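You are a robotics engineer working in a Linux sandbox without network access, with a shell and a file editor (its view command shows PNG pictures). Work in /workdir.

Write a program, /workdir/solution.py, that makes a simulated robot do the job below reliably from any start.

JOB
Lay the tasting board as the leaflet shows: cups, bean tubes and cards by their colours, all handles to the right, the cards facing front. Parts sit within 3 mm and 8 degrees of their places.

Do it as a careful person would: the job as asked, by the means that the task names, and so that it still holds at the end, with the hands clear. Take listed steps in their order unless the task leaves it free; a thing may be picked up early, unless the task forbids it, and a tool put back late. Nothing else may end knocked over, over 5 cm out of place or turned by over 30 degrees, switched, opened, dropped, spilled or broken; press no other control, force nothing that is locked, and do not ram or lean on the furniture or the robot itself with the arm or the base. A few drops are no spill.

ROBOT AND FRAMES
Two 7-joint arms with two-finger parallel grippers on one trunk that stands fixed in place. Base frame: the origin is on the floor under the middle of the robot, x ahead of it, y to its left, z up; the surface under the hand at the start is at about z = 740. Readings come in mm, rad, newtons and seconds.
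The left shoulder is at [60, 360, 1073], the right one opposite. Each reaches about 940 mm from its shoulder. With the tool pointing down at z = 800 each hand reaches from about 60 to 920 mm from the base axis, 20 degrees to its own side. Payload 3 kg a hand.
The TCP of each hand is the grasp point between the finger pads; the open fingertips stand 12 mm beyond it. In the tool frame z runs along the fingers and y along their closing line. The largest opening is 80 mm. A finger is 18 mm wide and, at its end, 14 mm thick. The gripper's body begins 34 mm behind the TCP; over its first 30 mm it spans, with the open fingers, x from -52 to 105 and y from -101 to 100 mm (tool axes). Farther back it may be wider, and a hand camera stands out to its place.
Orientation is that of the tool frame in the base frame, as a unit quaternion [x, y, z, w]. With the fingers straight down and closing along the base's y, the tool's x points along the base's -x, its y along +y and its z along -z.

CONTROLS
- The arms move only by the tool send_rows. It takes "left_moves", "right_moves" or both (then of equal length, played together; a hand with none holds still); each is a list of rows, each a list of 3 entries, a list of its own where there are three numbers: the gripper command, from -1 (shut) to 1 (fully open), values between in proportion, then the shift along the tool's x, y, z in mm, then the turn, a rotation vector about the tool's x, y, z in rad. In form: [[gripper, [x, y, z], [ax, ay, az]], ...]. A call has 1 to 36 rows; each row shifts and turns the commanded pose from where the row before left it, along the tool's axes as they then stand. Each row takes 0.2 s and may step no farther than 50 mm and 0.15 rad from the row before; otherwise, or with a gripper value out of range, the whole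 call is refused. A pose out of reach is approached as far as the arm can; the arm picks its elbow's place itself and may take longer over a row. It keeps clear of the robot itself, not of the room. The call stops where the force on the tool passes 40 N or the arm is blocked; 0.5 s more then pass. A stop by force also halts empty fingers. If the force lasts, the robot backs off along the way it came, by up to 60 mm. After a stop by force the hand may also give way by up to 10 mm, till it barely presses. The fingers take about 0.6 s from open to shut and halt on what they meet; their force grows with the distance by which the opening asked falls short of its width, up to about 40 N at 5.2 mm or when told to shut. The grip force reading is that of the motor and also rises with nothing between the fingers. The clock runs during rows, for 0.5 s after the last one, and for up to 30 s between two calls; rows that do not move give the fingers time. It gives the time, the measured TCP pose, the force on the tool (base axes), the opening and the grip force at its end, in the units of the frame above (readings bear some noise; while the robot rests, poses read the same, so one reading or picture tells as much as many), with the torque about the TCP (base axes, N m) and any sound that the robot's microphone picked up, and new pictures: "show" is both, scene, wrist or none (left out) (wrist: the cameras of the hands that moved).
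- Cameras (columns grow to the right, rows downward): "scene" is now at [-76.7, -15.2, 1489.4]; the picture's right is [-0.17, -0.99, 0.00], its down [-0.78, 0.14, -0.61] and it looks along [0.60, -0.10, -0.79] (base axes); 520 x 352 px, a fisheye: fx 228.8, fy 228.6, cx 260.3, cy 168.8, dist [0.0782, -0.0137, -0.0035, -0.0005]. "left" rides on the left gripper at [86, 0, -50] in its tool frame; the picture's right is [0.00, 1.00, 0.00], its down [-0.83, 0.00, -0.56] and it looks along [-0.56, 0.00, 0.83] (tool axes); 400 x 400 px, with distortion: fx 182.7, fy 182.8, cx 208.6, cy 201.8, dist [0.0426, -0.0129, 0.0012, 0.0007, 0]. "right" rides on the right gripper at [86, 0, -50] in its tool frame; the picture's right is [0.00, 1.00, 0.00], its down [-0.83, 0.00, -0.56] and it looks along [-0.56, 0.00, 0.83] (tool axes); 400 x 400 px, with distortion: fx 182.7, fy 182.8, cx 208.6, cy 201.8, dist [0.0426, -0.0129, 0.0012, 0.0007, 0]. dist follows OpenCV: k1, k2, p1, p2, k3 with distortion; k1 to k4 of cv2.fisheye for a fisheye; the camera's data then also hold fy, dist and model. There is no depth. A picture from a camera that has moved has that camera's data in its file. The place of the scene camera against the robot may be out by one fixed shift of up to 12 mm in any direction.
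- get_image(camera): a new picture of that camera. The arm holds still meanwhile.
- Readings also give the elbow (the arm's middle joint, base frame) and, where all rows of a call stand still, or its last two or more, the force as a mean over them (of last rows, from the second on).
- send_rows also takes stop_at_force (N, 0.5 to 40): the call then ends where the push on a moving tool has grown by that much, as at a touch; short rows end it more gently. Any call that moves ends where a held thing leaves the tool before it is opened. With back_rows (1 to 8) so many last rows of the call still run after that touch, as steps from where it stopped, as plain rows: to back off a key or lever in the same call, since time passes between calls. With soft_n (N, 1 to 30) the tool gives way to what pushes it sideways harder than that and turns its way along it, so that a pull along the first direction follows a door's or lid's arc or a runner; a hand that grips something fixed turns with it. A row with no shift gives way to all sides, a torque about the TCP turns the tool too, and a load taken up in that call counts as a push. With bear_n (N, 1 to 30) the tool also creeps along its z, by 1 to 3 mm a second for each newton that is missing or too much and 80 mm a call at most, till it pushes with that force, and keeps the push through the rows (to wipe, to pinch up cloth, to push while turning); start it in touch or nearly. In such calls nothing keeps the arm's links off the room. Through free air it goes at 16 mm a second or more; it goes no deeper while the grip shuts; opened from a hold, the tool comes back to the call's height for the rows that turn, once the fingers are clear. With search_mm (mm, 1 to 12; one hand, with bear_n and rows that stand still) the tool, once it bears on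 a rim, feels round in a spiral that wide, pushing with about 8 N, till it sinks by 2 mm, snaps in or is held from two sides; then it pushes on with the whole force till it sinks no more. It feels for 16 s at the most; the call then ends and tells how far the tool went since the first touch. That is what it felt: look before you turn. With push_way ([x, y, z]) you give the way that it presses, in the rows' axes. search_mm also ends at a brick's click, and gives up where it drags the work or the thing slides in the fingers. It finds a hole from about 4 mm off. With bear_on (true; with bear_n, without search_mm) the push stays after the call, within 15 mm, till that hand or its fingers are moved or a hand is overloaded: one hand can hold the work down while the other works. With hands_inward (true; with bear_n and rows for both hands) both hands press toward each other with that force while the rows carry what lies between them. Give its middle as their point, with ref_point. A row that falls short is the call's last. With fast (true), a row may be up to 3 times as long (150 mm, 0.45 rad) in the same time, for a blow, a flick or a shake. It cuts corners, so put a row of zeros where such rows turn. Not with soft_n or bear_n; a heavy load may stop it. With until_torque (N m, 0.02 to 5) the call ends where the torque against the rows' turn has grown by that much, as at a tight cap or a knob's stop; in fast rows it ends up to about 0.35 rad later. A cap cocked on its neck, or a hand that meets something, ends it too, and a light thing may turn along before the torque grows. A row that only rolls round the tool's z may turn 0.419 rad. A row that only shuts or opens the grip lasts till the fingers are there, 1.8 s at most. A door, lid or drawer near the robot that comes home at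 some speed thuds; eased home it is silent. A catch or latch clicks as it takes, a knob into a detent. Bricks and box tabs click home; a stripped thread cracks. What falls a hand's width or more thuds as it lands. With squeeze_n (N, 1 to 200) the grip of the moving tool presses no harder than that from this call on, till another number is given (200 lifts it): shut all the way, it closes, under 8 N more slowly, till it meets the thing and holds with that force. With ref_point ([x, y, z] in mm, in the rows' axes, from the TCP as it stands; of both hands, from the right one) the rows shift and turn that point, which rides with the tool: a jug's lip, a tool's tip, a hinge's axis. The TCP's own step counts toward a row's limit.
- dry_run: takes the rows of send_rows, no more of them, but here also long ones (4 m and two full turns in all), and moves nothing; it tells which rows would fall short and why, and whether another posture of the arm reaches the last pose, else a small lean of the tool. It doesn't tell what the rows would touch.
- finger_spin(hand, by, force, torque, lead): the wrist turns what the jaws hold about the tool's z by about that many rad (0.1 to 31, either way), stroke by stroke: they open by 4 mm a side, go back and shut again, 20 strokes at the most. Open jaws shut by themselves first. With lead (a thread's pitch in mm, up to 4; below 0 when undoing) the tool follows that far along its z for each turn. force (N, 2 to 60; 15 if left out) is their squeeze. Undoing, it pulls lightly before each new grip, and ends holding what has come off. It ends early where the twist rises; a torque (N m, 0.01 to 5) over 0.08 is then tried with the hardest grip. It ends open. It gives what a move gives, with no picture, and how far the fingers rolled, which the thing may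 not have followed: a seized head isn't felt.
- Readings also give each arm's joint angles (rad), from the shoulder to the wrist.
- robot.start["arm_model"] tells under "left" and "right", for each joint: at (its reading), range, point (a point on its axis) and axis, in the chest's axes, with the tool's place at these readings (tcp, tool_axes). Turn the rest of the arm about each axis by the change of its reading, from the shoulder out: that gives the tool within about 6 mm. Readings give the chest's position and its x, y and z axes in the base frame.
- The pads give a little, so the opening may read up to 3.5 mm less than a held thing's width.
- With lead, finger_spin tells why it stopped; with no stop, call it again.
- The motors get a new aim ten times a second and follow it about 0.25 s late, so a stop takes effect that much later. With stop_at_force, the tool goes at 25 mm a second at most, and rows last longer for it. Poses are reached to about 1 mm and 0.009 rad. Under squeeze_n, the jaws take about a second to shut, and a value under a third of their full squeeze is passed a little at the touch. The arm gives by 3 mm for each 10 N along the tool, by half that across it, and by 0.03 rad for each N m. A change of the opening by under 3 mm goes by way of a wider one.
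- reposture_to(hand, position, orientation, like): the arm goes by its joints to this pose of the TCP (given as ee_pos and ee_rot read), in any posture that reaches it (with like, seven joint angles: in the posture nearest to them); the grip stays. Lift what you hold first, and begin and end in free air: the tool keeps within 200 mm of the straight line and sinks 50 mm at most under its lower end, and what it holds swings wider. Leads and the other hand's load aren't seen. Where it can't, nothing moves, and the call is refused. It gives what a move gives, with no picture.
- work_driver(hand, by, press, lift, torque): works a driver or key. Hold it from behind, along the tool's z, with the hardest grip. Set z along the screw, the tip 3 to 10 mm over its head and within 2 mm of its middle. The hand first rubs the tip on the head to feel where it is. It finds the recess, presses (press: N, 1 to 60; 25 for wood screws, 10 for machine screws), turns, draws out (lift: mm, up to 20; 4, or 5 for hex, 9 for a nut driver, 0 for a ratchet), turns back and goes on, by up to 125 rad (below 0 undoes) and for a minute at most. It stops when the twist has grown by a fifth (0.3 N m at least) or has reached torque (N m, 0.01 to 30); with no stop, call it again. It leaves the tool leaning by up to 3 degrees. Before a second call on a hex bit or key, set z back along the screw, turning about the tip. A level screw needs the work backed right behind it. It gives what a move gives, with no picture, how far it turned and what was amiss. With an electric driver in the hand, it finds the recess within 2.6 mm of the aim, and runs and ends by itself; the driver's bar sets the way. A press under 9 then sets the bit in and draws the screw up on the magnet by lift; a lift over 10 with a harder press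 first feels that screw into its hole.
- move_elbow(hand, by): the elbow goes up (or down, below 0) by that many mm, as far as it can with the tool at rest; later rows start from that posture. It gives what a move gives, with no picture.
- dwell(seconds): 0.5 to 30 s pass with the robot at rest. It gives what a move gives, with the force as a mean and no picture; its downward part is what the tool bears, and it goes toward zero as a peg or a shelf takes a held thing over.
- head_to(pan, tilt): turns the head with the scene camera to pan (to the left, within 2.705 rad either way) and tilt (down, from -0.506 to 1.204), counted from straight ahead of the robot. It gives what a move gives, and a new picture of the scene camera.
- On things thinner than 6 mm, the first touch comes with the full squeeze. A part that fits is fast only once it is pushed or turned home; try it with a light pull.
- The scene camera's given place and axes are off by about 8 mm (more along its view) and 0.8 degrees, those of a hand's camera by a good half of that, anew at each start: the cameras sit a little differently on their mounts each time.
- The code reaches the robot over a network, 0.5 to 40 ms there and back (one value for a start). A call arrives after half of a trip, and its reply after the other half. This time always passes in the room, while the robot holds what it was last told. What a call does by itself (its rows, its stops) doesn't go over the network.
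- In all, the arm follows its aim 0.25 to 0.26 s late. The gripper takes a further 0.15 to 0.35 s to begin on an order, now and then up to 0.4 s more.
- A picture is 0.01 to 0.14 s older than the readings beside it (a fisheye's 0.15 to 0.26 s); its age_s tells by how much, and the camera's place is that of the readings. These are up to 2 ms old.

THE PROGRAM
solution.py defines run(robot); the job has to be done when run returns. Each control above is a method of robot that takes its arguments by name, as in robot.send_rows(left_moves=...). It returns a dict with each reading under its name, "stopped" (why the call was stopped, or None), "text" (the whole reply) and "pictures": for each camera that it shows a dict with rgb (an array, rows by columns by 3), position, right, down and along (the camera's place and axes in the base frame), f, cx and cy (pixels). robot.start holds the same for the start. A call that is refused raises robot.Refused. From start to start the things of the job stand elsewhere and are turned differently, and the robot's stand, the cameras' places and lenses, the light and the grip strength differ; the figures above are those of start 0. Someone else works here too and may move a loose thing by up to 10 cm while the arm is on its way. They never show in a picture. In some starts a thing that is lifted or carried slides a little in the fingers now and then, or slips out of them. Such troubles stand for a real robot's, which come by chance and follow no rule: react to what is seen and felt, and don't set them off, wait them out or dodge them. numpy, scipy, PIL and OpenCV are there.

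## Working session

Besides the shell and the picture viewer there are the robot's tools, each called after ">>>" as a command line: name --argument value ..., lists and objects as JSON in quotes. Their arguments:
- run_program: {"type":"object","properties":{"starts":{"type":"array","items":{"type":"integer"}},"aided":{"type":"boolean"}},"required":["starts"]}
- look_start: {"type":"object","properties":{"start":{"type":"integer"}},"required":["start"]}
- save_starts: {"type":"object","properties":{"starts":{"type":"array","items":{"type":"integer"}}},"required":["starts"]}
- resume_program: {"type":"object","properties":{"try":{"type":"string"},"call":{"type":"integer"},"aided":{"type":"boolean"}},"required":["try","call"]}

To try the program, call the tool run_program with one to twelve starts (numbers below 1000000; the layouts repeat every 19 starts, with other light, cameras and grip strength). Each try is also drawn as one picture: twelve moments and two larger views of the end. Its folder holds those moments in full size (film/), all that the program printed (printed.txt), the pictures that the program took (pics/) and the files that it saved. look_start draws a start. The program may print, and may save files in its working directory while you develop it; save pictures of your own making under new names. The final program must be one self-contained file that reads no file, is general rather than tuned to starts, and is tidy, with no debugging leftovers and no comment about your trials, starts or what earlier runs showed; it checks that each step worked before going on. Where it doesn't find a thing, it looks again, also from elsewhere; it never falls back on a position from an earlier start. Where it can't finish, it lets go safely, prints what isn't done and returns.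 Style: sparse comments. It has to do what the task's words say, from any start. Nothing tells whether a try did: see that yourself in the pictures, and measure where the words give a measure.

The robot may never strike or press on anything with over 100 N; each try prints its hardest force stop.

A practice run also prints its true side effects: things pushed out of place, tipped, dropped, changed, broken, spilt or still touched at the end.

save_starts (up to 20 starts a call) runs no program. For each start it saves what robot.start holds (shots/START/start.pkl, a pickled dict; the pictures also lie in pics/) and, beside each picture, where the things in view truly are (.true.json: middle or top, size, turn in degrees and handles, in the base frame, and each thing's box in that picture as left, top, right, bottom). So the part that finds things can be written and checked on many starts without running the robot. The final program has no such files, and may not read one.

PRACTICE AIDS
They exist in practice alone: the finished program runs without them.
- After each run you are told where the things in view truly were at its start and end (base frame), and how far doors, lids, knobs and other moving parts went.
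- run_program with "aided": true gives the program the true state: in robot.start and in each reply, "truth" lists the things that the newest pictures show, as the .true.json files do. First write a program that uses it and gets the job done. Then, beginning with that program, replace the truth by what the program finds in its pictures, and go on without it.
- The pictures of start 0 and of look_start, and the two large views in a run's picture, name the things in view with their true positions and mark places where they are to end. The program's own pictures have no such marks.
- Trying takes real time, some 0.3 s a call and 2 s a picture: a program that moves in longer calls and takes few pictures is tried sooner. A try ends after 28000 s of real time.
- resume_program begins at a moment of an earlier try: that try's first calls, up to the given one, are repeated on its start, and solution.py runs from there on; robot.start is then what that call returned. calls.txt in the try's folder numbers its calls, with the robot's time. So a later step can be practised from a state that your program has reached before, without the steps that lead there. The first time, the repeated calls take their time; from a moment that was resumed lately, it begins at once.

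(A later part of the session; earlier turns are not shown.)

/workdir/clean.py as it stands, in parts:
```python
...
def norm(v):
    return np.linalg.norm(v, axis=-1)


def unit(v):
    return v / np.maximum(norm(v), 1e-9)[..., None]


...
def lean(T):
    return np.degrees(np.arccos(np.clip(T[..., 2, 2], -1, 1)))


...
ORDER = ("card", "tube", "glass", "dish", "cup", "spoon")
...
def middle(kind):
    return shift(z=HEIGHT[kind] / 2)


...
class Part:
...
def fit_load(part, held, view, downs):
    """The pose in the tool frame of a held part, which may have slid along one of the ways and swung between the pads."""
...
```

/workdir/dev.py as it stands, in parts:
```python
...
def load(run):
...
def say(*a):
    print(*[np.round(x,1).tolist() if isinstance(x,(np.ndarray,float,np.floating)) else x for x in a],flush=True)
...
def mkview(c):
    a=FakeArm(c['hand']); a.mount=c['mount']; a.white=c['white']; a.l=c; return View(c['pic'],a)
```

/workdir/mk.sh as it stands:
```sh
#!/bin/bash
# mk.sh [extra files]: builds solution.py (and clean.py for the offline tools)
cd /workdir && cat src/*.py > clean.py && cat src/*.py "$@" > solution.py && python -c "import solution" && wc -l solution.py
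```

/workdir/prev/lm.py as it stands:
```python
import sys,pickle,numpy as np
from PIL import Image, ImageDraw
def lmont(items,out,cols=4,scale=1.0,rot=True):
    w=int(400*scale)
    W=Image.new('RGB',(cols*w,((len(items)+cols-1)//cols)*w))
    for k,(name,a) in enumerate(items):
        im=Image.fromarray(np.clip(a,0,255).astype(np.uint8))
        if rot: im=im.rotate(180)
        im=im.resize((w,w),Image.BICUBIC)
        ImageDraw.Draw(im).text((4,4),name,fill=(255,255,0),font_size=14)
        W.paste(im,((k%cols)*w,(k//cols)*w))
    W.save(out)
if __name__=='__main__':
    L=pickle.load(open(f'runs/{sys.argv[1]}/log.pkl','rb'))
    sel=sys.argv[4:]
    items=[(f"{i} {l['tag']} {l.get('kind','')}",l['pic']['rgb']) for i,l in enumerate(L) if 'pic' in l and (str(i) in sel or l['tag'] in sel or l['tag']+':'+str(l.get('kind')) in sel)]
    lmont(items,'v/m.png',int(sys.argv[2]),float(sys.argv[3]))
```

```bash
cd /workdir && cat src/h_job.py
```

```text
# ---------------------------------------------------------------- the job

# Viewpoints for the left hand, mirrored for the right one: ahead of and beside the board's middle, height, yaw, pitch.
CALIBRATION_VIEWS = ((-20, 0, 260, 0, -25), (-20, 0, 240, 60, -15), (-20, 0, 240, -120, -15), (-20, 0, 220, -30, 12),
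                     (-20, 60, 200, 0, -25))
SURVEY_VIEWS = ((-140, 70, -22), (-140, 220, -22), (0, 280, -22), (150, 250, -22), (160, 390, -22), (270, 330, -6),
                (280, 420, -6), (270, 510, -6), (150, 530, -22), (0, 540, -22), (0, 410, -22), (-140, 370, -22),
                (-140, 510, -22))   # ahead, beside and pitch
SEARCHES = ((50, 25), (-35, -25))   # offset and yaw of further surveys
BOARD_VIEWS = np.array([[-170, 70, 0], [-170, -80, 0], [-20, -80, 0], [-20, 70, 0], [150, 70, 0], [150, -80, 0]])
# The distance and angle within which a part counts as seated.
SEATED = {kind: (2.4, 6.0) for kind in ORDER} | {"card": (2.6, 7.7), "spoon": (1.9, 4.0)}
UPRIGHT = (2.6, 3.5)
PROBES = [(0, 0), (0, 0), (0, 1), (0, -1), (1.2, 0), (-1.2, 0), (1.2, 1.5), (-1.2, -1.5), (1.2, -1.5), (-1.2, 1.5),
          (0, 2.5), (0, -2.5), (2.8, 0), (-2.8, 0)]


@dataclass
class Place:
    kind: str
    column: str
    tries: int = 0
    searches: int = 0

    def takes(self, part):
        return part.kind == self.kind and part.colour in (None, self.column)

    def has_hope(self):
        return self.tries < 18 and self.searches <= len(SEARCHES)

    def rank(self):
        """Within a step of the leaflet, a place that gives trouble waits for the others."""
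        return ORDER.index(self.kind), self.tries // 4


class Job:
    def __init__(self, robot):
        self.places = [Place(kind, column) for kind in ORDER for column in (["blue"] if kind == "dish" else COLUMNS)]
        self.arms = [Arm(robot, name) for name in SIDE]
        self.scene = Scene()
        self.planner = Planner(self.scene, self.arms)

    # ------------------------------------------------------------ moving and looking

    def make_room(self, arm):
        for other in self.arms:
            if other is not arm and gap(other.aim, other.home) > 30:
                self.travel(other, other.home)

    def travel(self, arm, goal):
        if goal is not arm.home:
            self.make_room(arm)
        if arm.load is None:
            arm.unwind_wrist()
        for leg in self.planner.route(arm, goal):
            arm.raise_elbow()
            arm.run(leg)

    def pictures(self, arm, viewpoints):
        views = []
        for viewpoint in viewpoints:
            viewpoint[1, 3] = np.clip(viewpoint[1, 3], *(self.scene.ends + (170, -170)))
            try:
                self.travel(arm, viewpoint)
            except Trouble as why:
                print(why)
            views.append(arm.look())
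        return views

    def look_round(self, centre, height, spread):
        arm = min(self.arms, key=lambda a: norm(a.shoulder[:2] - centre[:2]))
        targets = np.r_[ring(spread, 0, 4), [[0, 0, 0]]] + (centre[0] + 10, centre[1], self.scene.table)
        return self.pictures(arm, [arm.viewpoint(target, height, 0, -24) for target in targets])

    def look_over_table(self, offset=0.0, yaw=0.0):
        x, y, z = *self.scene.board[:2, 3], self.scene.table
        return [view for arm in self.arms for view in self.pictures(arm, [
            arm.viewpoint((x + ahead + offset, y + (aside + offset) * arm.side, z), 245, yaw * arm.side, pitch)
            for ahead, aside, pitch in SURVEY_VIEWS])]

    def spot_board(self):
        for x, y in ((560, 30), (560, -250), (560, 300), (400, 0), (720, 0)):
            arm = self.arms[y < 0]
            views = self.pictures(arm, [arm.viewpoint((x, y, self.scene.table), 420, 0, -14)])
            board, contrast = guess_board(views, self.scene.table + BOARD_THICK)
            if contrast > 0.095:
                yield board

    def find_board(self):
        """Locates the board and, with it as the gauge, the hands' cameras; returns the pictures of it."""
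        for rough in self.spot_board():
            views = [view for arm in self.arms for view in self.pictures(arm, [
                arm.viewpoint(rough[:3, 3] + (ahead, aside * arm.side, 0), height, yaw * arm.side, pitch)
                for ahead, aside, height, yaw, pitch in CALIBRATION_VIEWS])]
            rough = guess_board(views, rough[2, 3])[0]
            for half_turn in (180, 0):
                for arm in self.arms:
                    arm.mount = np.eye(4)
                board, share = fit_board(views, rough @ turn(z=half_turn), self.arms)
                if share > 0.75:
                    self.scene.board = board
                    for view in views:
                        if view.arm.white is None:
                            view.arm.white = colour_cast([v for v in views if v.arm is view.arm], board)
                        view.mask_fingers()
                    return views
        raise Trouble("the board was not found")

    def inspect(self):
        """Measures the board and what is on it anew."""
        scene = self.scene
        for rough in itertools.chain([scene.board], self.spot_board()):
            targets = apply(rough, BOARD_VIEWS) + (20, 0, 0)
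            views = [view for arm in self.arms for view in self.pictures(arm, [
                arm.viewpoint(target, 230, 0, -24) for target in targets if (target[1] > 0) == (arm.side > 0)])]
            guess = guess_board(views, rough[2, 3])[0]
            board, share = best_of(fit_board(views, T) for T in (rough, guess, guess @ turn(z=180)))
            if share > 0.55 or share > 0.35 and gap(board, guess) < 8:
                scene.move_board(board)
                return self.take_stock(views, scene.over_board(FLOOR_PLAN, 60))
        raise Trouble("the board was lost from sight")

    def survey(self):
        scene = self.scene
        views = self.find_board()
        behind = shift(scene.board[0, 3] + 170, scene.board[1, 3], scene.table + 7) @ turn(z=-90)
        leaflet, value = find_leaflet(views, behind)
        if value < 0.3:
            views += self.look_round(behind[:3, 3], 420, 120)
            leaflet, value = find_leaflet(views, behind)
        if value < 0.3:
            raise Trouble("the leaflet, which stands in the hands' way, was not found")
        scene.fixtures = apply(leaflet, LEAFLET_SURFACE)
        views += self.look_over_table()
        scene.map_table(views, leaflet)
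        self.take_stock(views, scene.open)

    def take_stock(self, views, region):
        """Measures the parts that are known in the region, and searches it for those that are missing.

        A doubtful find counts only if the whole table shows nothing better.
        """
        scene = self.scene
        for part in scene.known():
            if scene.is_phantom(part.kind, part.pose) or scene.floats(part):
                part.last_seen, part.pose = part.points(), None
            elif region[cells(part.centre())] and len(best_views(views, part.centre(), 3)) == 3:
                pose, match = scene.measure(part, part.pose, views)
                distance, _ = deviation(part.kind, pose, part.pose)
                needed = np.interp(distance, (3, 3.1, 12), (FAINT_MATCH, FAIR_MATCH, CLEAR_MATCH))
                part.last_seen, part.pose = part.points(), pose if match > needed else None
        missing = [part for part in scene.parts if part.pose is None]
        for _, group in itertools.groupby(missing, str):
            group, doubtful = list(group), []
            for pose, match in scene.search(group[0], views, region, len(group))[:len(group) + 3]:
                if group and match < CLEAR_MATCH:
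                    closer = self.look_round((pose @ middle(group[0].kind))[:3, 3], 190, 55)
                    pose, match = scene.measure(group[0], pose, closer)
                if group and match >= CLEAR_MATCH:
                    group.pop().pose = pose
                elif match > FAIR_MATCH and region is scene.open:
                    doubtful.append((match, pose))
            for part, (_, pose) in zip(group, sorted(doubtful, key=lambda result: -result[0])):
                part.pose = pose

    def review(self, centre):
        self.take_stock(self.look_round(centre, 250, 85), norm(FLOOR_PLAN[..., :2] - centre[:2]) < 190)

    def sight(self, arm, part, needed, tolerance):
        """Checks in a new picture that the part is where it is thought to be, and trims its pose."""
        view, spread = arm.look(), (3, 3, 0, 0, 0, spin_spread(part.kind, part.pose, 2))
        if is_edge_on(part, part.pose, view):
            return
        seen, match = fit(part, part.pose, [view], spread, hidden=self.scene.hidden(part.kind, part.pose), prior=0.02)
        distance, angle = deviation(part.kind, seen, part.pose)
        if match < needed or match > FAIR_MATCH and (distance > tolerance or angle > 2.5 * tolerance):
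            raise Trouble(f"the {part} may not be where it should be")
        part.pose = blend(part.pose, seen, np.clip((match - 0.5) / 1.1, 0, 0.8))

    # ------------------------------------------------------------ carrying one part

    def check_grip(self, arm, grasp):
        if not max(grasp.width - 9, 0.4 * grasp.width) < arm.width() < grasp.width + 5:
            arm.load.pose, arm.load = arm.pose() @ arm.held, None
            raise EmptyHand(f"the {arm.name} hand holds nothing")

    def take(self, part, plan):
        arm, grasp, trust = plan.arm, plan.grasp, part.trust
        self.travel(arm, shift(z=70) @ part.pose @ grasp.tool)
        arm.raise_elbow()
        self.sight(arm, part, FAIR_MATCH / trust, 3 * trust)
        tool = part.pose @ grasp.tool
        arm.opening = plan.take_opening
        arm.move(shift(z=max(part.points()[:, 2].max() - tool[2, 3] + 24, 25)) @ tool, step=25)
        arm.settle(tool)
        if not arm.feel_down(tool[2, 3] - (1.8 if is_face_down(part.kind, part.pose) or grasp.beyond == 1 else 0.6)):
            arm.settle(tool, 1.0)
        if arm.pose()[2, 3] - tool[2, 3] > max(grasp.beyond - 2, 3):
            self.planner.blocked.append(tool)
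            raise Trouble(f"something is in the way at the {part}")
        self.sight(arm, part, 0.7 * FAINT_MATCH / trust ** 2, 3.5 * trust)
        arm.set_fingers(0)
        held = inv(arm.pose()) @ part.pose
        arm.load, arm.held, arm.gravity = part, shift(y=-apply(held, grasp.contact[None])[0, 1]) @ held, -tool[2, :3]
        try:
            self.check_grip(arm, grasp)
        except EmptyHand:
            self.planner.shunned[arm].append(tool)
            self.scene.doubt(part)
            raise
        self.scene.vacate(part.kind, part.pose)
        arm.move(shift(z=22) @ arm.aim, step=8)

    def follow_seat(self, view, goal):
        """The goal on the board as this picture shows it."""
        board, share = fit_board([view], self.scene.board, reaches=(3, 2))
        seen = board @ inv(self.scene.board) @ goal
        if share < 0.2 or gap(seen, goal) > 3:
            raise SeatMissed(f"the board may not be where the {view.arm.name} hand expects it")
        return blend(goal, seen, 0.7) if share > 0.45 else goal

    def put(self, plan, goal):
        """Takes the load to the goal and lowers it there, trying again nearby while it catches on a rim."""
        arm, part, scene = plan.arm, plan.arm.load, self.scene
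        is_seat = scene.over_board(goal[:3, 3]) and lean(goal) < 30
        depth = max(scene.hidden(part.kind, goal) + 3, 0)
        self.travel(arm, goal @ inv(arm.held))
        for count, probe in enumerate(PROBES):
            self.check_grip(arm, plan.grasp)
            if count % 4 < 2:
                view = arm.look()
                arm.held = fit_load(part, arm.held, view, unit(np.linspace(arm.gravity, -view.tool[2, :3], 3)))
                if is_seat and not count:
                    goal = self.follow_seat(view, goal)
            tool = shift(*turn(z=heading(goal))[:2, :2] @ probe) @ goal @ inv(arm.held)
            arm.move(shift(z=max(arm.aim[2, 3] - tool[2, 3], depth + 8)) @ tool, step=8)
            why = arm.feel_down(tool[2, 3] + depth + 3.5, force=8, step=5)
            if not why:
                arm.settle(tool, 0.4)
                why = arm.feel_down(tool[2, 3] - 3, force=5, step=2)
            self.check_grip(arm, plan.grasp)
            if arm.pose()[2, 3] - tool[2, 3] < max(depth - 8, 4 if depth > 5 else 9):
                if part.kind == "spoon":
                    arm.follow([shift(z=0.8) @ arm.aim])
                    arm.settle(tool, 0.3)
                return goal
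            arm.move(shift(z=12) @ arm.aim, step=8)
            if why == OUT_OF_REACH:
                raise Trouble(f"the {arm.name} arm does not reach down with the {part}")
        raise SeatMissed(f"the {part} does not go down")

    def let_go(self, arm, opening):
        arm.load = None
        arm.set_fingers(opening)
        arm.move(shift(z=25) @ arm.aim, step=8)
        arm.move(shift(z=45) @ arm.aim, step=25)
        arm.set_fingers(FULL_OPENING)

    def carry(self, part, plan):
        arm, origin = plan.arm, part.pose
        try:
            self.take(part, plan)
            goal = self.put(plan, plan.goal)
            part.pose, part.trust = goal @ inv(plan.goal) @ plan.rest, 1.0
            if lean(inv(goal) @ part.pose) > 45:
                return self.topple(part, plan)
            self.let_go(arm, plan.put_opening)
            self.sight(arm, part, FAIR_MATCH, SEATED[part.kind][0])
        except Trouble:
            self.back_off(plan, origin)
            self.review(part.centre())
            part.trust = 1.6 * part.trust if part.pose is not None and gap(part.pose, origin) < 2.5 else 1.0
            raise

    def topple(self, part, plan):
        """Lets a spoon that stands on its tip swivel in a light grip until it falls face up."""
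        arm = plan.arm
        try:
            arm.follow(list(part.pose @ shift(*SWIVEL.T) @ inv(part.pose) @ arm.aim), squeeze_n=8)
            self.let_go(arm, plan.put_opening)
        finally:
            arm.follow([arm.aim], squeeze_n=200)
        self.review(part.centre())

    def slide(self, part, goal):
        """Draws a flat part that cannot be gripped along under the shut fingertips."""
        arm, tool = self.planner.press(part, goal)
        self.travel(arm, shift(z=70) @ tool)
        arm.set_fingers(0)
        try:
            arm.move(shift(z=14) @ tool, step=20)
            arm.settle(tool)
            arm.feel_down(tool[2, 3] - 4, step=2)
            if abs(arm.pose()[2, 3] - tool[2, 3]) < 5:
                end = goal @ inv(part.pose) @ arm.pose()
                end[2, 3] = arm.aim[2, 3]
                arm.follow(paced(arm.unwound(arm.aim, end), max(gap(goal, part.pose) / 15, 1)), bear_n=4)
                arm.settle(end, 0.4, bear_n=4)
                part.pose = goal
            else:
                self.planner.blocked.append(tool)
        finally:
            self.let_go(arm, 0)
        self.review(part.centre())

    def back_off(self, plan, origin):
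        """Frees the hand after a failed step; a part that it still holds goes back where it came from."""
        arm, part = plan.arm, plan.arm.load
        try:
            if part is not None:
                self.check_grip(arm, plan.grasp)
                self.planner.shunned[arm].append(plan.goal @ plan.grasp.tool)
                self.put(plan, origin)
        except Trouble as why:
            print(why)
            if arm.load is not None:
                arm.feel_down(arm.pose()[2, 3] + self.scene.table - lowest(part.kind, arm.pose() @ arm.held) - 5)
        if arm.load is not None:
            part.pose = arm.pose() @ arm.held
        if arm.opening < FULL_OPENING:
            self.let_go(arm, max(arm.opening, plan.put_opening))

    # ------------------------------------------------------------ laying the board

    def is_seated(self, part, column, limits=None):
        error = deviation(part.kind, part.pose, self.scene.seat(part.kind, column))
        return all(np.less(error, limits or SEATED[part.kind]))

    def candidates(self, place):
        """The parts that may go to this place, nearest first; one that is already near it is the only one."""
        seat = self.scene.seat(place.kind, place.column)
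        others = [other for other in self.places if other is not place]
        free = [part for part in self.scene.known() if place.takes(part) and not any(
            other.takes(part) and self.is_seated(part, other.column, (15, 180)) for other in others)]
        free.sort(key=lambda part: gap(part.pose, seat))
        return free[:1] if free and gap(free[0].pose, seat) < 60 else free

    def feasible(self, part, propose):
        """The first proposed plan that the arm can follow, or None."""
        for _ in range(8):
            plan = propose(part)
            if plan is None:
                break
            take, put = part.pose @ plan.grasp.tool, plan.goal @ plan.grasp.tool
            way = shift(z=70) @ take, take, shift(z=40) @ take, shift(z=40) @ put, put, shift(z=70) @ put
            self.make_room(plan.arm)
            if plan.arm.can_reach(*way):
                return plan
            self.planner.shunned[plan.arm].append(put if plan.arm.can_reach(*way[:3]) else take)
        return None

    def choose(self, parts, seat):
        """The first of the parts that can go straight to the seat, else the first that can get there at all."""
        for with_halts, part in itertools.product((False, True)[len(parts) == 1:], parts):
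            plan = self.feasible(part, partial(self.planner.plan, seat=seat, with_halts=with_halts))
            if plan is not None and (with_halts or plan.cost < 9):
                return part, plan
        return parts[0], None

    def dig_out(self, part):
        """Sets aside the parts that keep the hand from this one, and then the part itself."""
        self.scene.holders.clear()
        for _ in range(5):
            other = (self.planner.blockers(part) + [part])[0]
            plan = self.feasible(other, self.planner.aside)
            if plan is None:
                self.scene.doubt(part)
                self.review(part.centre())
                raise Trouble(f"no way was found to move the {other}")
            try:
                self.carry(other, plan)
            except Trouble as why:
                print(why)
            if part.pose is None or other is part and gap(part.pose, plan.goal) < 60:
                return

    def advance(self, place):
        """Takes one step towards filling the place."""
        scene, seat = self.scene, self.scene.seat(place.kind, place.column)
        parts = self.candidates(place)
        if not parts:
            place.searches += 1
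            if place.searches <= len(SEARCHES):
                self.take_stock(self.look_over_table(*SEARCHES[place.searches - 1]), scene.open)
            return
        part = parts[0]
        for other in scene.known(without=part):
            if collide(Part(part.kind, pose=seat), other):
                return self.dig_out(other)
        is_in_groove = self.is_seated(part, place.column, (7, 9)) and part.points()[:, 2].max() < seat[2, 3] + 7.5
        if part.kind == "spoon" and is_in_groove and self.planner.press(part, seat):
            return self.slide(part, seat)
        part, plan = self.choose(parts, seat)
        if plan is None:
            place.tries += 3
            goal = self.planner.open_ground(part)
            return self.dig_out(part) if goal is None else self.slide(part, goal)
        self.carry(part, plan)
        if part.kind == "card" and place.tries > 1:
            self.review(part.centre())      # one that fell on its face may now be upside down

    def unfinished(self, limits=None):
        return [place for place in self.places if not any(
            place.takes(part) and self.is_seated(part, place.column, limits) for part in self.scene.known())]

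    def next_place(self):
        """A card that leans in its slot is barely in place, so it is set again before the next step begins."""
        places = self.unfinished()
        if not any(place.tries for place in self.places if place.kind != "card"):
            places += [place for place in self.unfinished(UPRIGHT) if 0 < place.tries < 12]
        return min(filter(Place.has_hope, places), key=Place.rank, default=None)

    def work(self):
        for arm in self.arms:
            self.travel(arm, arm.home)
        self.survey()
        for _ in range(3):
            for place in self.places:
                place.tries = place.searches = 0
            self.scene.missed.clear()
            while place := self.next_place():
                place.tries += 1
                try:
                    self.advance(place)
                except Trouble as why:
                    print(why)
                    if isinstance(why, SeatMissed):
                        self.inspect()
            self.inspect()
            if not self.unfinished():
                break

    def finish(self):
        for arm in self.arms:
            try:
                self.travel(arm, arm.home)
            except Trouble as why:
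                print(why)
        left = [f"{place.kind} of the {place.column} column" for place in self.unfinished((3, 8))]
        print("Not done: " + ", ".join(left) if left else "The board is laid.")


def run(robot):
    job = Job(robot)
    try:
        job.work()
    except (Trouble, robot.Refused) as why:
        print("Gave up:", why)
    job.finish()
```

```bash
cd /workdir && cat dev.py && echo ---- && cat t_gs.py && echo ---- && cat t_a.py && echo ---- && cat exp/hooks.py && cat sub.py
```

```text
import pickle,time,sys,glob
import numpy as np
from lm import lmont
import clean as S
from clean import *
class FakeArm(Arm):
    def __init__(s,name):
        s.name=name; s.side=1 if name=='left' else -1; s.mount=np.eye(4); s.l=None; s.white=0; s.shoulder=np.array([60,360.*s.side,1073.]); s.home=tool_pose((340,400*s.side,1330)); s.aim=s.home; s.opening=80
    def pose(s): return s.l['tool']
    def width(s): return s.l['width']
    def can_reach(s,*t): return True
def truth_parts(truth):
    out=[]
    for t in truth or []:
        w=t['name'].split(); kind={'pot':'dish'}.get(w[-1],w[-1])
        if kind not in HEIGHT: continue
        T=shift(*t['centre'])@turn(z=t['yaw'])@shift(-9.5 if kind=='cup' else 0,0,-HEIGHT[kind]/2)
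        p=Part(kind,w[0] if w[0] in COLUMNS else None,T); p.tilt=t['tilt']; out.append(p)
    return out
def load(run):
    L=pickle.load(open(f'runs/{run}/log.pkl','rb'))
    arms={n:FakeArm(n) for n in('left','right')}
    b=[l for l in L if l['tag']=='board'][0]
    for n in arms: arms[n].mount=b['mounts'][n]
    for l in L:
        if 'pic' in l:
            a=arms[l['hand']]; a.l=l; l['view']=View(l['pic'],a)
    base=[l for l in L if l['tag'] in('cal','survey')]
    board=b['board']
    if run<'013': board,q=fit_board([l['view'] for l in base],board,list(arms.values()),reaches=(3,2))
    for n,a in arms.items(): a.white=colour_cast([l['view'] for l in L if l['tag']=='cal' and l['hand']==n],board)
    parts=[]
    for l in base:
        for n in truth_parts(l['truth']):
            if not any(o.kind==n.kind and gap(o.pose,n.pose)<5 for o in parts): parts.append(n)
    return L,arms,board,[l['view'] for l in base],parts
def say(*a):
    print(*[np.round(x,1).tolist() if isinstance(x,(np.ndarray,float,np.floating)) else x for x in a],flush=True)
OLD=['009_start0','011_start1','011_start2','011_start5','011_start13']
NEW=['013_start%d'%k for k in (3,4,6,7,8,9,10,12,15,17)]
def show(v,E,pose,size=400,pad=1.25):
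    M=inv(v.camera)@pose; eye=-M[:3,:3].T@M[:3,3]
    l,r=((E[:,k:k+3]*(eye-E[:,:3])).sum(1)>0 for k in(6,9)); e=E[(l^r)|(l&(E[:,12]==1))|(E[:,12]==2)]
    a,b=(v.project(apply(pose,e[:,:3]+s*e[:,3:6])) for s in(-.2,.2)); ok=(np.abs(a-200)<230).all(1); a,b=a[ok],b[ok]
    c=(a.min(0)+a.max(0))/2; k=size/(np.ptp(a,axis=0).max()*pad+6)
    im=cv2.warpAffine(v.rgb,np.array([[k,0,size/2-k*c[0]],[0,k,size/2-k*c[1]]]),(size,size),flags=cv2.INTER_CUBIC); im=np.clip(im*220/np.percentile(im,98),0,255).astype(np.uint8)
    for p,q in zip(a,b): cv2.line(im,*[tuple((((x-c)*k+size/2)*16).astype(int).tolist()) for x in(p,q)],(255,0,255),1,cv2.LINE_AA,4)
    return im
def hload(run):
    L=pickle.load(open(f'runs/{run}/log.pkl','rb'))
    arms={n:FakeArm(n) for n in('left','right')}
    b=[l for l in L if l['tag']=='board'][0]
    for n in arms: arms[n].mount=b['mounts'][n]; arms[n].white=b['white'][n]
    class Lz(dict):
        def __missing__(l,k):
            a=arms[l['hand']]; a.l=l; l['view']=View(l['pic'],a); return l['view']
    L=[Lz(l) for l in L]
    sc=Scene(); sc.board=b['board']
    for l in L:
        if l['tag']=='map': sc.fixtures,sc.inside,sc.bare,sc.open=l['maps']; sc.inside=sc.inside.astype(float); sc.ends=l.get('ends',sc.ends)
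    return L,arms,sc
def tr(l,word):
    return [(t['name'],t['centre'],t['yaw'],t['tilt']) for t in l['truth'] or [] if word in t['name']]
def close(path='close.pkl'):
    C=pickle.load(open(path,'rb'))
    class Lz(dict):
        def __missing__(c,k):
            a=FakeArm(c['hand']); a.mount=c['mount']; a.white=c['white']; a.l=c; return View(c['pic'],a)
    return [Lz(c) for c in C]
def spoons():
    for d in pickle.load(open('spoons.pkl','rb')):
        vs=[]
        for c in d['views']:
            a=FakeArm(c['hand']); a.mount=c['mount']; a.white=c['white']; a.l=c; vs.append(View(c['pic'],a))
        t=d['t']; yield dict(d,views=vs,T=shift(*t[1])@turn(z=t[2])@shift(z=-2.6),down=t[3]>90)
def cards():
    for d in pickle.load(open('cards.pkl','rb')):
        vs=[]
        for c in d['views']:
            a=FakeArm(c['hand']); a.mount=c['mount']; a.white=c['white']; a.l=c; vs.append(View(c['pic'],a))
        sc=Scene(); sc.board=d['board']; yield dict(d,views=vs,sc=sc)
def mkview(c):
    a=FakeArm(c['hand']); a.mount=c['mount']; a.white=c['white']; a.l=c; return View(c['pic'],a)
----
# collects glass cases (pose, views) and all in-hand pictures: glasses.pkl, loads.pkl
from dev import *
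G=[];H=[]
def pack(l,arms): return dict(hand=l['hand'],mount=arms[l['hand']].mount,white=arms[l['hand']].white,pic=l['pic'],tool=l['tool'],width=l['width'])
for f in sorted(glob.glob('runs/*/log.pkl')):
    run=f.split('/')[1]
    if run<'024' or run[:3] in('037','038'): continue
    try: L,arms,sc=hload(run)
    except Exception as e: continue
    P=[i for i,l in enumerate(L) if 'pic' in l]
    for i in P:
        l=L[i]
        if l['tag']=='put' and l['truth']:
            k,c=l['load']; nom=(l['tool']@l['held']@middle(k))[:3,3]; w={'dish':'pot','card':'card'}.get(k,k)
            t=sorted([x for x in l['truth'] if (w in x['name'] or k in x['name']) and (not c or c in x['name'])],key=lambda x:norm(np.array(x['centre'])-nom))
            if t and norm(np.array(t[0]['centre'])-nom)<60:
                T=truth_parts(t[:1])[0].pose; e=norm((T@middle(k))[:3,3]-nom)
                if e>2.5 or t[0]['tilt']>3 or i%5==0: H.append(dict(pack(l,arms),run=run,i=i,load=l['load'],held=l['held'],t=t[0],centre=(T@middle(k))[:3,3]))
    first=[i for i in P if L[i]['tag']=='take']
    if not first or first[0]<30: continue
    first=first[0]; sv=[i for i in P if i<first and L[i]['tag'] in('look_over_table','find_board')]; cl=[i for i in P if i<first and L[i]['tag']=='look_round']
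    for k,c,T in L[first]['parts']:
        if k!='glass' or T is None: continue
        c=(T@middle(k))[:3,3]
        if min([norm(np.array(x[1])-c) for i in sv for x in tr(L[i],'glass')],default=9)>3: continue
        if lean(T)<30 and len(G)%3: 
            G.append(None); continue
        for idx in (sv,cl):
            vs=best_views([L[i]['view'] for i in idx],c,6 if idx is sv else 5)
            if len(vs)>=4 and (idx is sv or min(norm(v.camera[:3,3]-c) for v in vs)<200): G.append(dict(run=run,T=T,board=sc.board,close=idx is cl,views=[pack(L[i],arms) for i in idx if any(L[i]['view'] is v for v in vs)]))
    if run=='042_start105':
        T=shift(452,220,748)@turn(z=-38)@FALLEN['glass'][0]
        for a,b in((108,113),(113,118),(129,155),(155,181)):
            vs=best_views([L[i]['view'] for i in range(a,b)],T[:3,3],6); G.append(dict(run=run,T=sc.measure(Part('glass'),T,[L[i]['view'] for i in range(113,118)])[0],board=sc.board,close=a==113,views=[pack(L[i],arms) for i in range(a,b) if any(L[i]['view'] is v for v in vs)]))
G=[g for g in G if g]; pickle.dump(G,open('glasses.pkl','wb')); pickle.dump(H,open('loads.pkl','wb')); print(len(G),sum(lean(g['T'])>30 for g in G),len(H))
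----
from dev import *
G=[g for g in pickle.load(open('glasses.pkl','rb')) if lean(g['T'])>30]; part=Part('glass'); rng=np.random.default_rng(0)
for g in G:
    sc=Scene(); sc.board=g['board']; vs=list(map(mkview,g['views'])); T=g['T']; c=(T@middle('glass'))[:3,3]; sc.open[:]=True; sc.bare[:]=g['run']!='042_start105'
    out=[]
    for k in range(6):
        P,m=sc.measure(part,shift(*c)@shift(*rng.uniform(-2.5,2.5,2))@turn(z=rng.uniform(-6,6))@shift(*-c)@T,vs); out.append(f"{m*100:.0f}:{gap(P,T):.0f}")
    turned=attitudes('glass',True); t=time.time()
    rough=sweep(COARSE['glass'],None,turned,sc.spots(part,vs,norm(FLOOR_PLAN[...,:2]-c[:2])<70,turned),vs,12)
    say(g['run'],g['close'],*out,'| rough',[(int(score(COARSE['glass'],None,R[None],vs[:5],2)[0]*100),int(norm((R@middle('glass'))[:3,3]-c)),int(lean(inv(R)@T))) for R in rough[:7]],int(score(COARSE['glass'],None,T[None],vs[:5],2)[0]*100),int(time.time()-t))
----


# ======== development hooks
import pickle, time, sys, traceback
LOG = []; TXT = open('trace.txt', 'w'); T0 = time.time(); JOB = []; COUNT = []; LIMIT = 6000
def note(*a):
    TXT.write(' '.join(str(np.round(x, 1).tolist() if isinstance(x, (np.ndarray, float, np.floating)) else x) for x in a) + '\n'); TXT.flush()
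def print(*a):
    note('!!', *a); COUNT.append(1)
    if len(COUNT) > 30 or time.time() - T0 > LIMIT: raise SystemError('dev guard')
    if len(COUNT) < 4 or str(a[0])[:3] in ('The', 'Not', 'Gav'): sys.stdout.write(' '.join(map(str, a))[:110] + '\n')
def _look(self):
    r = self.robot.get_image(camera=self.name); f = sys._getframe(1); tag = f.f_code.co_name
    if tag in ('sight', 'pictures'):
        f = f.f_back; tag = f.f_code.co_name
    LOG.append(dict(tag=tag, hand=self.name, pic=r['pictures'][self.name], truth=r.get('truth'), tool=self.pose(), width=self.width(), held=self.held, load=self.load and (self.load.kind, self.load.colour),
                    parts=[(p.kind, p.colour, p.pose) for p in JOB[0].scene.parts], board=JOB[0].scene.board, clock=self.reply['clock']))
    return View(r['pictures'][self.name], self)
Arm.look = _look
def _wrap(owner, name, after=None, before=None):
    old = getattr(owner, name) if owner else globals()[name]
    def new(*a, **k):
        state = before(*a, **k) if before else None
        r = old(*a, **k)
        if after: after(r, state, *a, **k)
        return r
    setattr(owner, name, new) if owner else globals().__setitem__(name, new)
def _fit(r, _, part, pose, views, *a, **k):
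    if sys._getframe(2).f_code.co_name == 'sight': note('   sight', len(LOG) - 1, str(part), 'm', int(r[1] * 100), 'd', np.array(deviation(part.kind, r[0], pose)))
    FITS.append(r[1])
FITS = []
_wrap(None, 'fit', _fit)
_wrap(Job, '__init__', lambda r, s, self, robot: JOB.append(self))
_wrap(Job, 'find_board', lambda r, s, self: (LOG.append(dict(tag='board', board=self.scene.board, mounts={a.name: a.mount for a in self.arms}, white={a.name: a.white for a in self.arms})), note('board', self.scene.board[:3, 3], heading(self.scene.board))))
_wrap(Scene, 'map_table', lambda r, s, self, v, l: LOG.append(dict(tag='map', maps=(self.fixtures, self.inside.astype(np.float16), self.bare, self.open), ends=self.ends)))
_wrap(Scene, 'search', lambda r, t, self, part, *a: note('  search', str(part), [(int(m * 100), *T[:3, 3].round().astype(int).tolist(), int(lean(T))) for T, m in r], int(time.time() - t), 's'), lambda *a: time.time())
_wrap(Scene, 'measure', lambda r, s, self, part, pose, views: sys._getframe(2).f_code.co_name == 'take_stock' and note('  measure', len(LOG) - 1, str(part), int(r[1] * 100), r[0][:3, 3], 'd', np.array(deviation(part.kind, r[0], pose))))
_wrap(Job, 'dig_out', None, lambda self, part: note('== DIG', str(part), [str(o) for o in self.planner.blockers(part)]))
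_wrap(Job, 'feasible', lambda p, t, self, part, propose: p and note('== plan', p.arm.robot.n, str(part), p.arm.name, 'contact', p.grasp.contact, 'tilt', 180 - lean(part.pose @ p.grasp.tool), 180 - lean(p.goal @ p.grasp.tool), 'cost', p.cost, 'seat' if min(gap(p.goal, self.scene.seat(part.kind, c)) for c in COLUMNS) < 8 else 'HALT', p.rest[:3, 3], lean(p.rest), 'shun', sum(map(len, self.planner.shunned.values())), 'took', time.time() - t, 'real', int(time.time() - T0)), lambda *a: time.time())
def _load(r, _, part, held, view, downs):
    note('   load', len(LOG) - 1, 'm', [int(m * 100) for m in FITS], 'd', (r - held)[:3, 3], norm(rotvec(inv(held) @ r)), 'w', view.width)
_wrap(None, 'fit_load', _load, lambda *a: FITS.clear())
_wrap(None, 'fit_board', lambda r, s, views, board, *a, **k: note('   board fit', len(views), int(r[1] * 100), (r[0] - board)[:2, 3]))
_wrap(Arm, 'feel_down', lambda r, s, self, h, **k: note('   down', self.pose()[2, 3] - h, (self.pose() - sys._getframe(2).f_locals.get('tool', self.pose()))[:2, 3], 'stop' if r else ''))
def _elbow(r, clock, self):
    if self.reply['clock'] != clock: note('   elbow', self.name, np.array(self.reply[self.name + '_elbow']), (self.pose() - self.aim)[:3, 3])
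_wrap(Arm, 'raise_elbow', _elbow, lambda self: self.reply['clock'])
def _ran(r, s, self, poses):
    if gap(self.pose(), self.aim) > 2.5: note('   off', self.name, (self.pose() - self.aim)[:3, 3], rotvec(self.pose() @ inv(self.aim)))
_wrap(Arm, 'run', _ran)
_wrap(Job, 'slide', None, lambda self, part, seat: note('== nudge', str(part), part.pose[:3, 3], (inv(seat) @ part.pose)[:3, 3], heading(inv(seat) @ part.pose)))
ELB = []
class Spy:
    def __init__(s, robot): s.r = robot; s.n = 0; s.so = None
    def __getattr__(s, name):
        f = getattr(s.r, name)
        if name in ('start', 'Refused'): return f
        def g(**k):
            r = f(**k); s.n += 1
            if name == 'send_rows':
                a = 'left' if 'left_moves' in k else 'right'; e = np.array(r[a + '_elbow']); arm = JOB[0].arms[a == 'right']; T = shift(*r[a + '_ee_pos']); T[:3, :3] = Rotation.from_quat(r[a + '_ee_rot']).as_matrix()
                ELB.append((s.n, a, len(k[a + '_moves']), arm.load is not None, arm.pose(), T, np.array(arm.reply[a + '_elbow']), e, arm.reply[a + '_joint angles'], r[a + '_joint angles']))
                if abs(e[1]) > 520 and len(k[a + '_moves']) > 6 or 'blocked' in (r['stopped'] or '') or 'out of reach' in r['text']: note('!!ELBOW', s.n, a, e, T[:3, 3], arm.twist(T), r[a + '_joint angles'], r['stopped'], 'out of reach' in r['text'])
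            lines = r.get('text', '').split('\n'); so = [t for t in lines if t.startswith('stops so far')]
            if so and so != s.so:
                s.so = so; note('!!FORCE', s.n, name, sys._getframe(2).f_code.co_name, sys._getframe(3).f_code.co_name, so, r.get('stopped'), [(r[a + '_ee_pos'], r[a + '_force']) for a in SIDE])
            return r
        return g
_run = run
def run(robot):
    LOG.append(dict(tag='start', truth=robot.start.get('truth')))
    try: _run(Spy(robot))
    except SystemError: sys.stdout.write('dev guard')
    except Exception: note(traceback.format_exc()); raise
    finally:
        import resource; note('real', int(time.time() - T0), 'rss', resource.getrusage(resource.RUSAGE_SELF).ru_maxrss // 1024, len(LOG)); pickle.dump(LOG, open('log.pkl', 'wb')); pickle.dump(ELB, open('elb.pkl', 'wb'))
def sub(path, *pairs):
    s=open(path).read()
    for a,b in zip(pairs[::2],pairs[1::2]):
        assert s.count(a)==1,(path,a,s.count(a))
        s=s.replace(a,b)
    open(path,'w').write(s)
def between(path, a, b, new):
    s=open(path).read(); assert s.count(a)==1,(path,a); i=s.index(a); j=s.index(b,i+1) if b else len(s)
    open(path,'w').write(s[:i]+new+s[j:])
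```

```bash
cd /workdir && ls runs | tail -30 && cat tf.sh && cat ev.py && cat chk.py && cat endm.py && cat exp/drop.py
```

```text
037_start76
037_start79
037_start84
037_start85
038_start69
038_start70
038_start72
038_start74
038_start76
038_start79
038_start84
038_start85
039_start72
040_start72
041_start100
041_start101
041_start102
041_start95
041_start96
041_start97
041_start98
041_start99
042_start103
042_start104
042_start105
042_start106
042_start107
042_start108
042_start109
042_start95
#!/bin/bash
# compact trace
grep -E "^(!!|== |REVIEWED \[\(|TOPP|real|  search)" $1/trace.txt | grep -vE "ELBOW|hand holds nothing$|^!! dropped" | sed -E 's/ origin| tasting//g; s/\.0([], )])/\1/g; s/ shun.*//; s/contact //; s/may not be where it should be/?/' | cut -c1-${2:-130} | uniq
# final deviations from the truth in the last pictures
from dev import *
for run in sys.argv[1:]:
    run=run.replace('runs/','').strip('/'); L=pickle.load(open(f'runs/{run}/log.pkl','rb')); P=[l for l in L if 'pic' in l][-6:]; parts=[]
    for l in P[::-1]:
        for n in truth_parts(l['truth']):
            if not any(o.kind==n.kind and gap(o.pose,n.pose)<8 for o in parts): parts.append(n)
    tb=[t for l in P for t in l['truth'] if t['name']=='tasting board'][-1]; sc=Scene(); sc.board=shift(*tb['centre'])@shift(z=12)@turn(z=heading(P[-1]['board'])); w=[]
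    for p in sorted(parts,key=lambda p:ORDER.index(p.kind)):
        d=min((deviation(p.kind,p.pose,sc.seat(p.kind,c)) for c in COLUMNS if p.colour in(None,c)))
        w.append(f"{p.kind[:2]}{d[0]:.1f}"+(f"/{d[1]:.0f}" if d[1]>2 else '')+(f"t{p.tilt}" if p.tilt>1 else ''))
    print(run,len(parts),*w)
# rows: start | board x y yaw | 15 x (x y [yaw]) in the reply's order
import sys,numpy as np
COL=(-136,-28,80); SE=[('card',0,82),('tube',28,30),('glass',-22,30),('cup',3.5,-38),('spoon',0,-87)]
for line in sys.stdin:
    if not line.strip(): continue
    n,b,*P=[np.array(p.split(),float) for p in line.split(',')]; best=None
    for dy in np.linspace(-.5,.5,11):
        a=np.radians(b[2]+dy); R=np.array([[np.cos(a),np.sin(a)],[-np.sin(a),np.cos(a)]]); out=[]
        for i,p in enumerate(P):
            k,x,y=SE[i%5]; q=R@(p[:2]-b[:2]); cols=COL if k in('glass','spoon') else [COL[i//5]]
            out.append((k,min(np.hypot(q[0]-c-x,q[1]-y) for c in cols),abs((p[2]-b[2]-dy+180)%360-180) if len(p)>2 else 0))
        s=sum(o[1]**2 for o in out)
        if best is None or s<best[0]: best=s,out
    print(int(n[0]),len(P),*[f"{k} {max(o[1] for o in best[1] if o[0]==k):.1f}/{max(o[2] for o in best[1] if o[0]==k):.0f}" for k,_,_ in SE])
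# endm.py runs...: the last close views of each run, for the dish and the cards' labels
import sys,glob,numpy as np,cv2
rows=[]
for r in sys.argv[1:]:
    F=sorted([f for f in glob.glob(r+'/pics/*.png') if 'scene' not in f],key=lambda f:int(f.split('/')[-1].split('_')[0]))[-6:]
    ims=[cv2.imread(f) for f in F]; import json
    ys=[json.load(open(f[:-4]+'.json'))['position'] for f in F]; o=np.argsort([-p[1]-0.3*p[0] for p in ys])
    im=np.hstack([cv2.resize(ims[i][40:330,30:380],None,fx=1.1,fy=1.1,interpolation=cv2.INTER_CUBIC) for i in (o[1],o[-1])]); cv2.putText(im,r.split('start')[1],(4,20),0,.7,(255,255,0),2); rows.append(im)
if len(rows)%2: rows.append(rows[0]*0)
cv2.imwrite('v/m.png',np.vstack([np.hstack(rows[i:i+2]) for i in range(0,len(rows),2)]))

# drops the load now and then
RNG=[]; DROPS=[]; CHANCE=dict(card=.16,tube=.16,glass=.12,dish=.2,cup=.16,spoon=.3)
_travel=Job.travel
def travel(self,arm,goal):
    if not RNG: RNG.append(np.random.default_rng(int(abs(arm.pose()[:3,3].sum())*1000)))
    rng=RNG[0]
    if arm.load is None or len(DROPS)>=3 or str(arm.load) in DROPS[-1:] or rng.random()>CHANCE[arm.load.kind]: return _travel(self,arm,goal)
    self.make_room(arm); arm.raise_elbow(); rows=sum(self.planner.route(arm,goal),[]); k=int(rng.integers(0,len(rows)))
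    rows=rows[:k+1]; arm.run(rows); DROPS.append(str(arm.load))
    note('!!DROP',str(arm.load),len(LOG),(arm.pose()@arm.held)[:3,3])
    arm.opening=min(arm.width()+8,80); arm.follow([arm.aim]*5); arm.set_fingers(0); raise Trouble('dropped')
Job.travel=travel
_wrap(Job,'review',lambda r,s,self,c: note('REVIEWED',[(t['name'],t['centre'],t['yaw'],t['tilt']) for t in LOG[-1]['truth'] or [] if norm(np.array(t['centre'])-c)<130 and t['tilt']>8]))
_wrap(Job,'topple',lambda r,s,self,part,plan: note('TOPPLED',[(t['centre'],t['yaw'],t['tilt']) for t in LOG[-1]['truth'] if 'spoon' in t['name']]))
```

```bash
cd /workdir && export OMP_NUM_THREADS=1 && ./mk.sh && cat > t_l.py <<'E'
# fit_load on the collected in-hand pictures
from dev import *
import sys
H=pickle.load(open('loads.pkl','rb')); out=[]
exec(open(sys.argv[1]).read()) if len(sys.argv)>1 else None
t0=time.time()
for h in H:
    v=mkview(h); part=Part(*h['load']); k=part.kind
    g=h['held'][:3,:3]@np.array([0,0,-1.])   # part's own down, as a stand-in for the way down when taken
    downs=unit(np.linspace(-v.tool[2,:3],-v.tool[2,:3],3))
    r=fit_load(part,h['held'],v,downs)
    c=lambda T:(v.tool@T@middle(k))[:3,3]
    out.append((h['run'],h['i'],k,norm(c(h['held'])-h['centre']),norm(c(r)-h['centre']),h['t']['tilt'],lean(v.tool@h['held']),lean(v.tool@r),norm((c(r)-h['centre'])[:2])))
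pickle.dump(out,open('l_%s.pkl'%(sys.argv[1][:-3] if len(sys.argv)>1 else 'base'),'wb'))
for k in ORDER:
    o=[x for x in out if x[2]==k]; e=np.array([x[4] for x in o]); say(k,len(o),'med',np.median(e),'>2.5:',int((e>2.5).sum()),'>5:',int((e>5).sum()))
for x in out:
    if x[4]>4: say(*x)
say(time.time()-t0)
E
python t_l.py
```

```text
1941 solution.py
card 78 med 0.9 >2.5: 0 >5: 0
tube 19 med 0.9 >2.5: 3 >5: 2
glass 53 med 1.5 >2.5: 15 >5: 11
dish 33 med 1.5 >2.5: 7 >5: 2
cup 55 med 1.3 >2.5: 15 >5: 13
spoon 115 med 1.2 >2.5: 8 >5: 0
026_start30 137 spoon 3.8 4.4 174 6.1 8.0 3.1
026_start32 84 dish 2.5 6.3 5 0.2 6.9 1.5
026_start32 87 dish 3.4 6.9 5 0.2 6.9 2.3
031_start32 97 dish 3.9 4.7 7 0.4 11.1 2.9
032_start39 57 tube 24.7 24.7 5 0.2 0.2 7.4
032_start39 58 tube 21.8 7.8 5 1.1 8.1 4.6
036_start70 74 glass 15.9 15.9 1 0.0 0.0 0.9
036_start70 75 glass 16.5 4.7 2 0.0 6.4 2.3
036_start70 76 glass 5.1 5.1 7 0.5 0.5 2.1
036_start70 77 glass 4.6 4.6 6 0.3 0.3 1.8
036_start74 146 cup 4.7 4.7 8 0.2 0.2 3.3
036_start74 147 cup 5.1 5.1 8 0.2 0.2 3.8
036_start74 148 cup 5.6 5.6 10 0.2 0.2 4.2
036_start74 149 cup 5.7 5.7 11 0.4 0.4 4.0
036_start74 150 cup 5.9 5.9 10 0.2 0.2 4.2
036_start74 151 cup 6.4 6.4 10 0.1 0.1 4.5
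036_start74 152 cup 6.4 6.4 10 0.3 0.3 4.4
036_start74 153 cup 5.5 5.5 10 0.4 0.4 3.8
036_start76 382 cup 7.3 7.6 77 78.7 77.5 3.3
036_start76 383 cup 8.0 8.0 78 78.7 78.7 4.0
036_start76 384 cup 6.7 6.7 79 78.6 78.6 3.1
036_start76 385 cup 7.4 7.4 79 78.5 78.5 4.0
036_start79 319 cup 5.0 5.0 74 78.1 78.1 1.8
036_start79 341 cup 5.5 5.5 75 78.5 78.5 2.4
036_start79 355 cup 7.0 7.3 71 78.3 78.0 2.5
042_start105 99 glass 27.6 27.6 22 0.4 0.4 18.4
042_start105 100 glass 27.9 27.9 24 0.4 0.4 19.9
042_start105 101 glass 28.9 28.9 29 0.0 0.0 22.4
042_start105 102 glass 29.5 29.5 31 0.0 0.0 24.0
042_start105 103 glass 30.5 30.5 37 0.0 0.0 26.3
042_start105 104 glass 31.1 31.1 39 0.1 0.1 27.7
042_start105 105 glass 32.5 32.5 46 0.1 0.1 30.4
042_start105 106 glass 33.4 33.4 49 0.1 0.1 31.7
042_start105 107 glass 34.2 34.2 50 0.0 0.0 32.6
40.9
```

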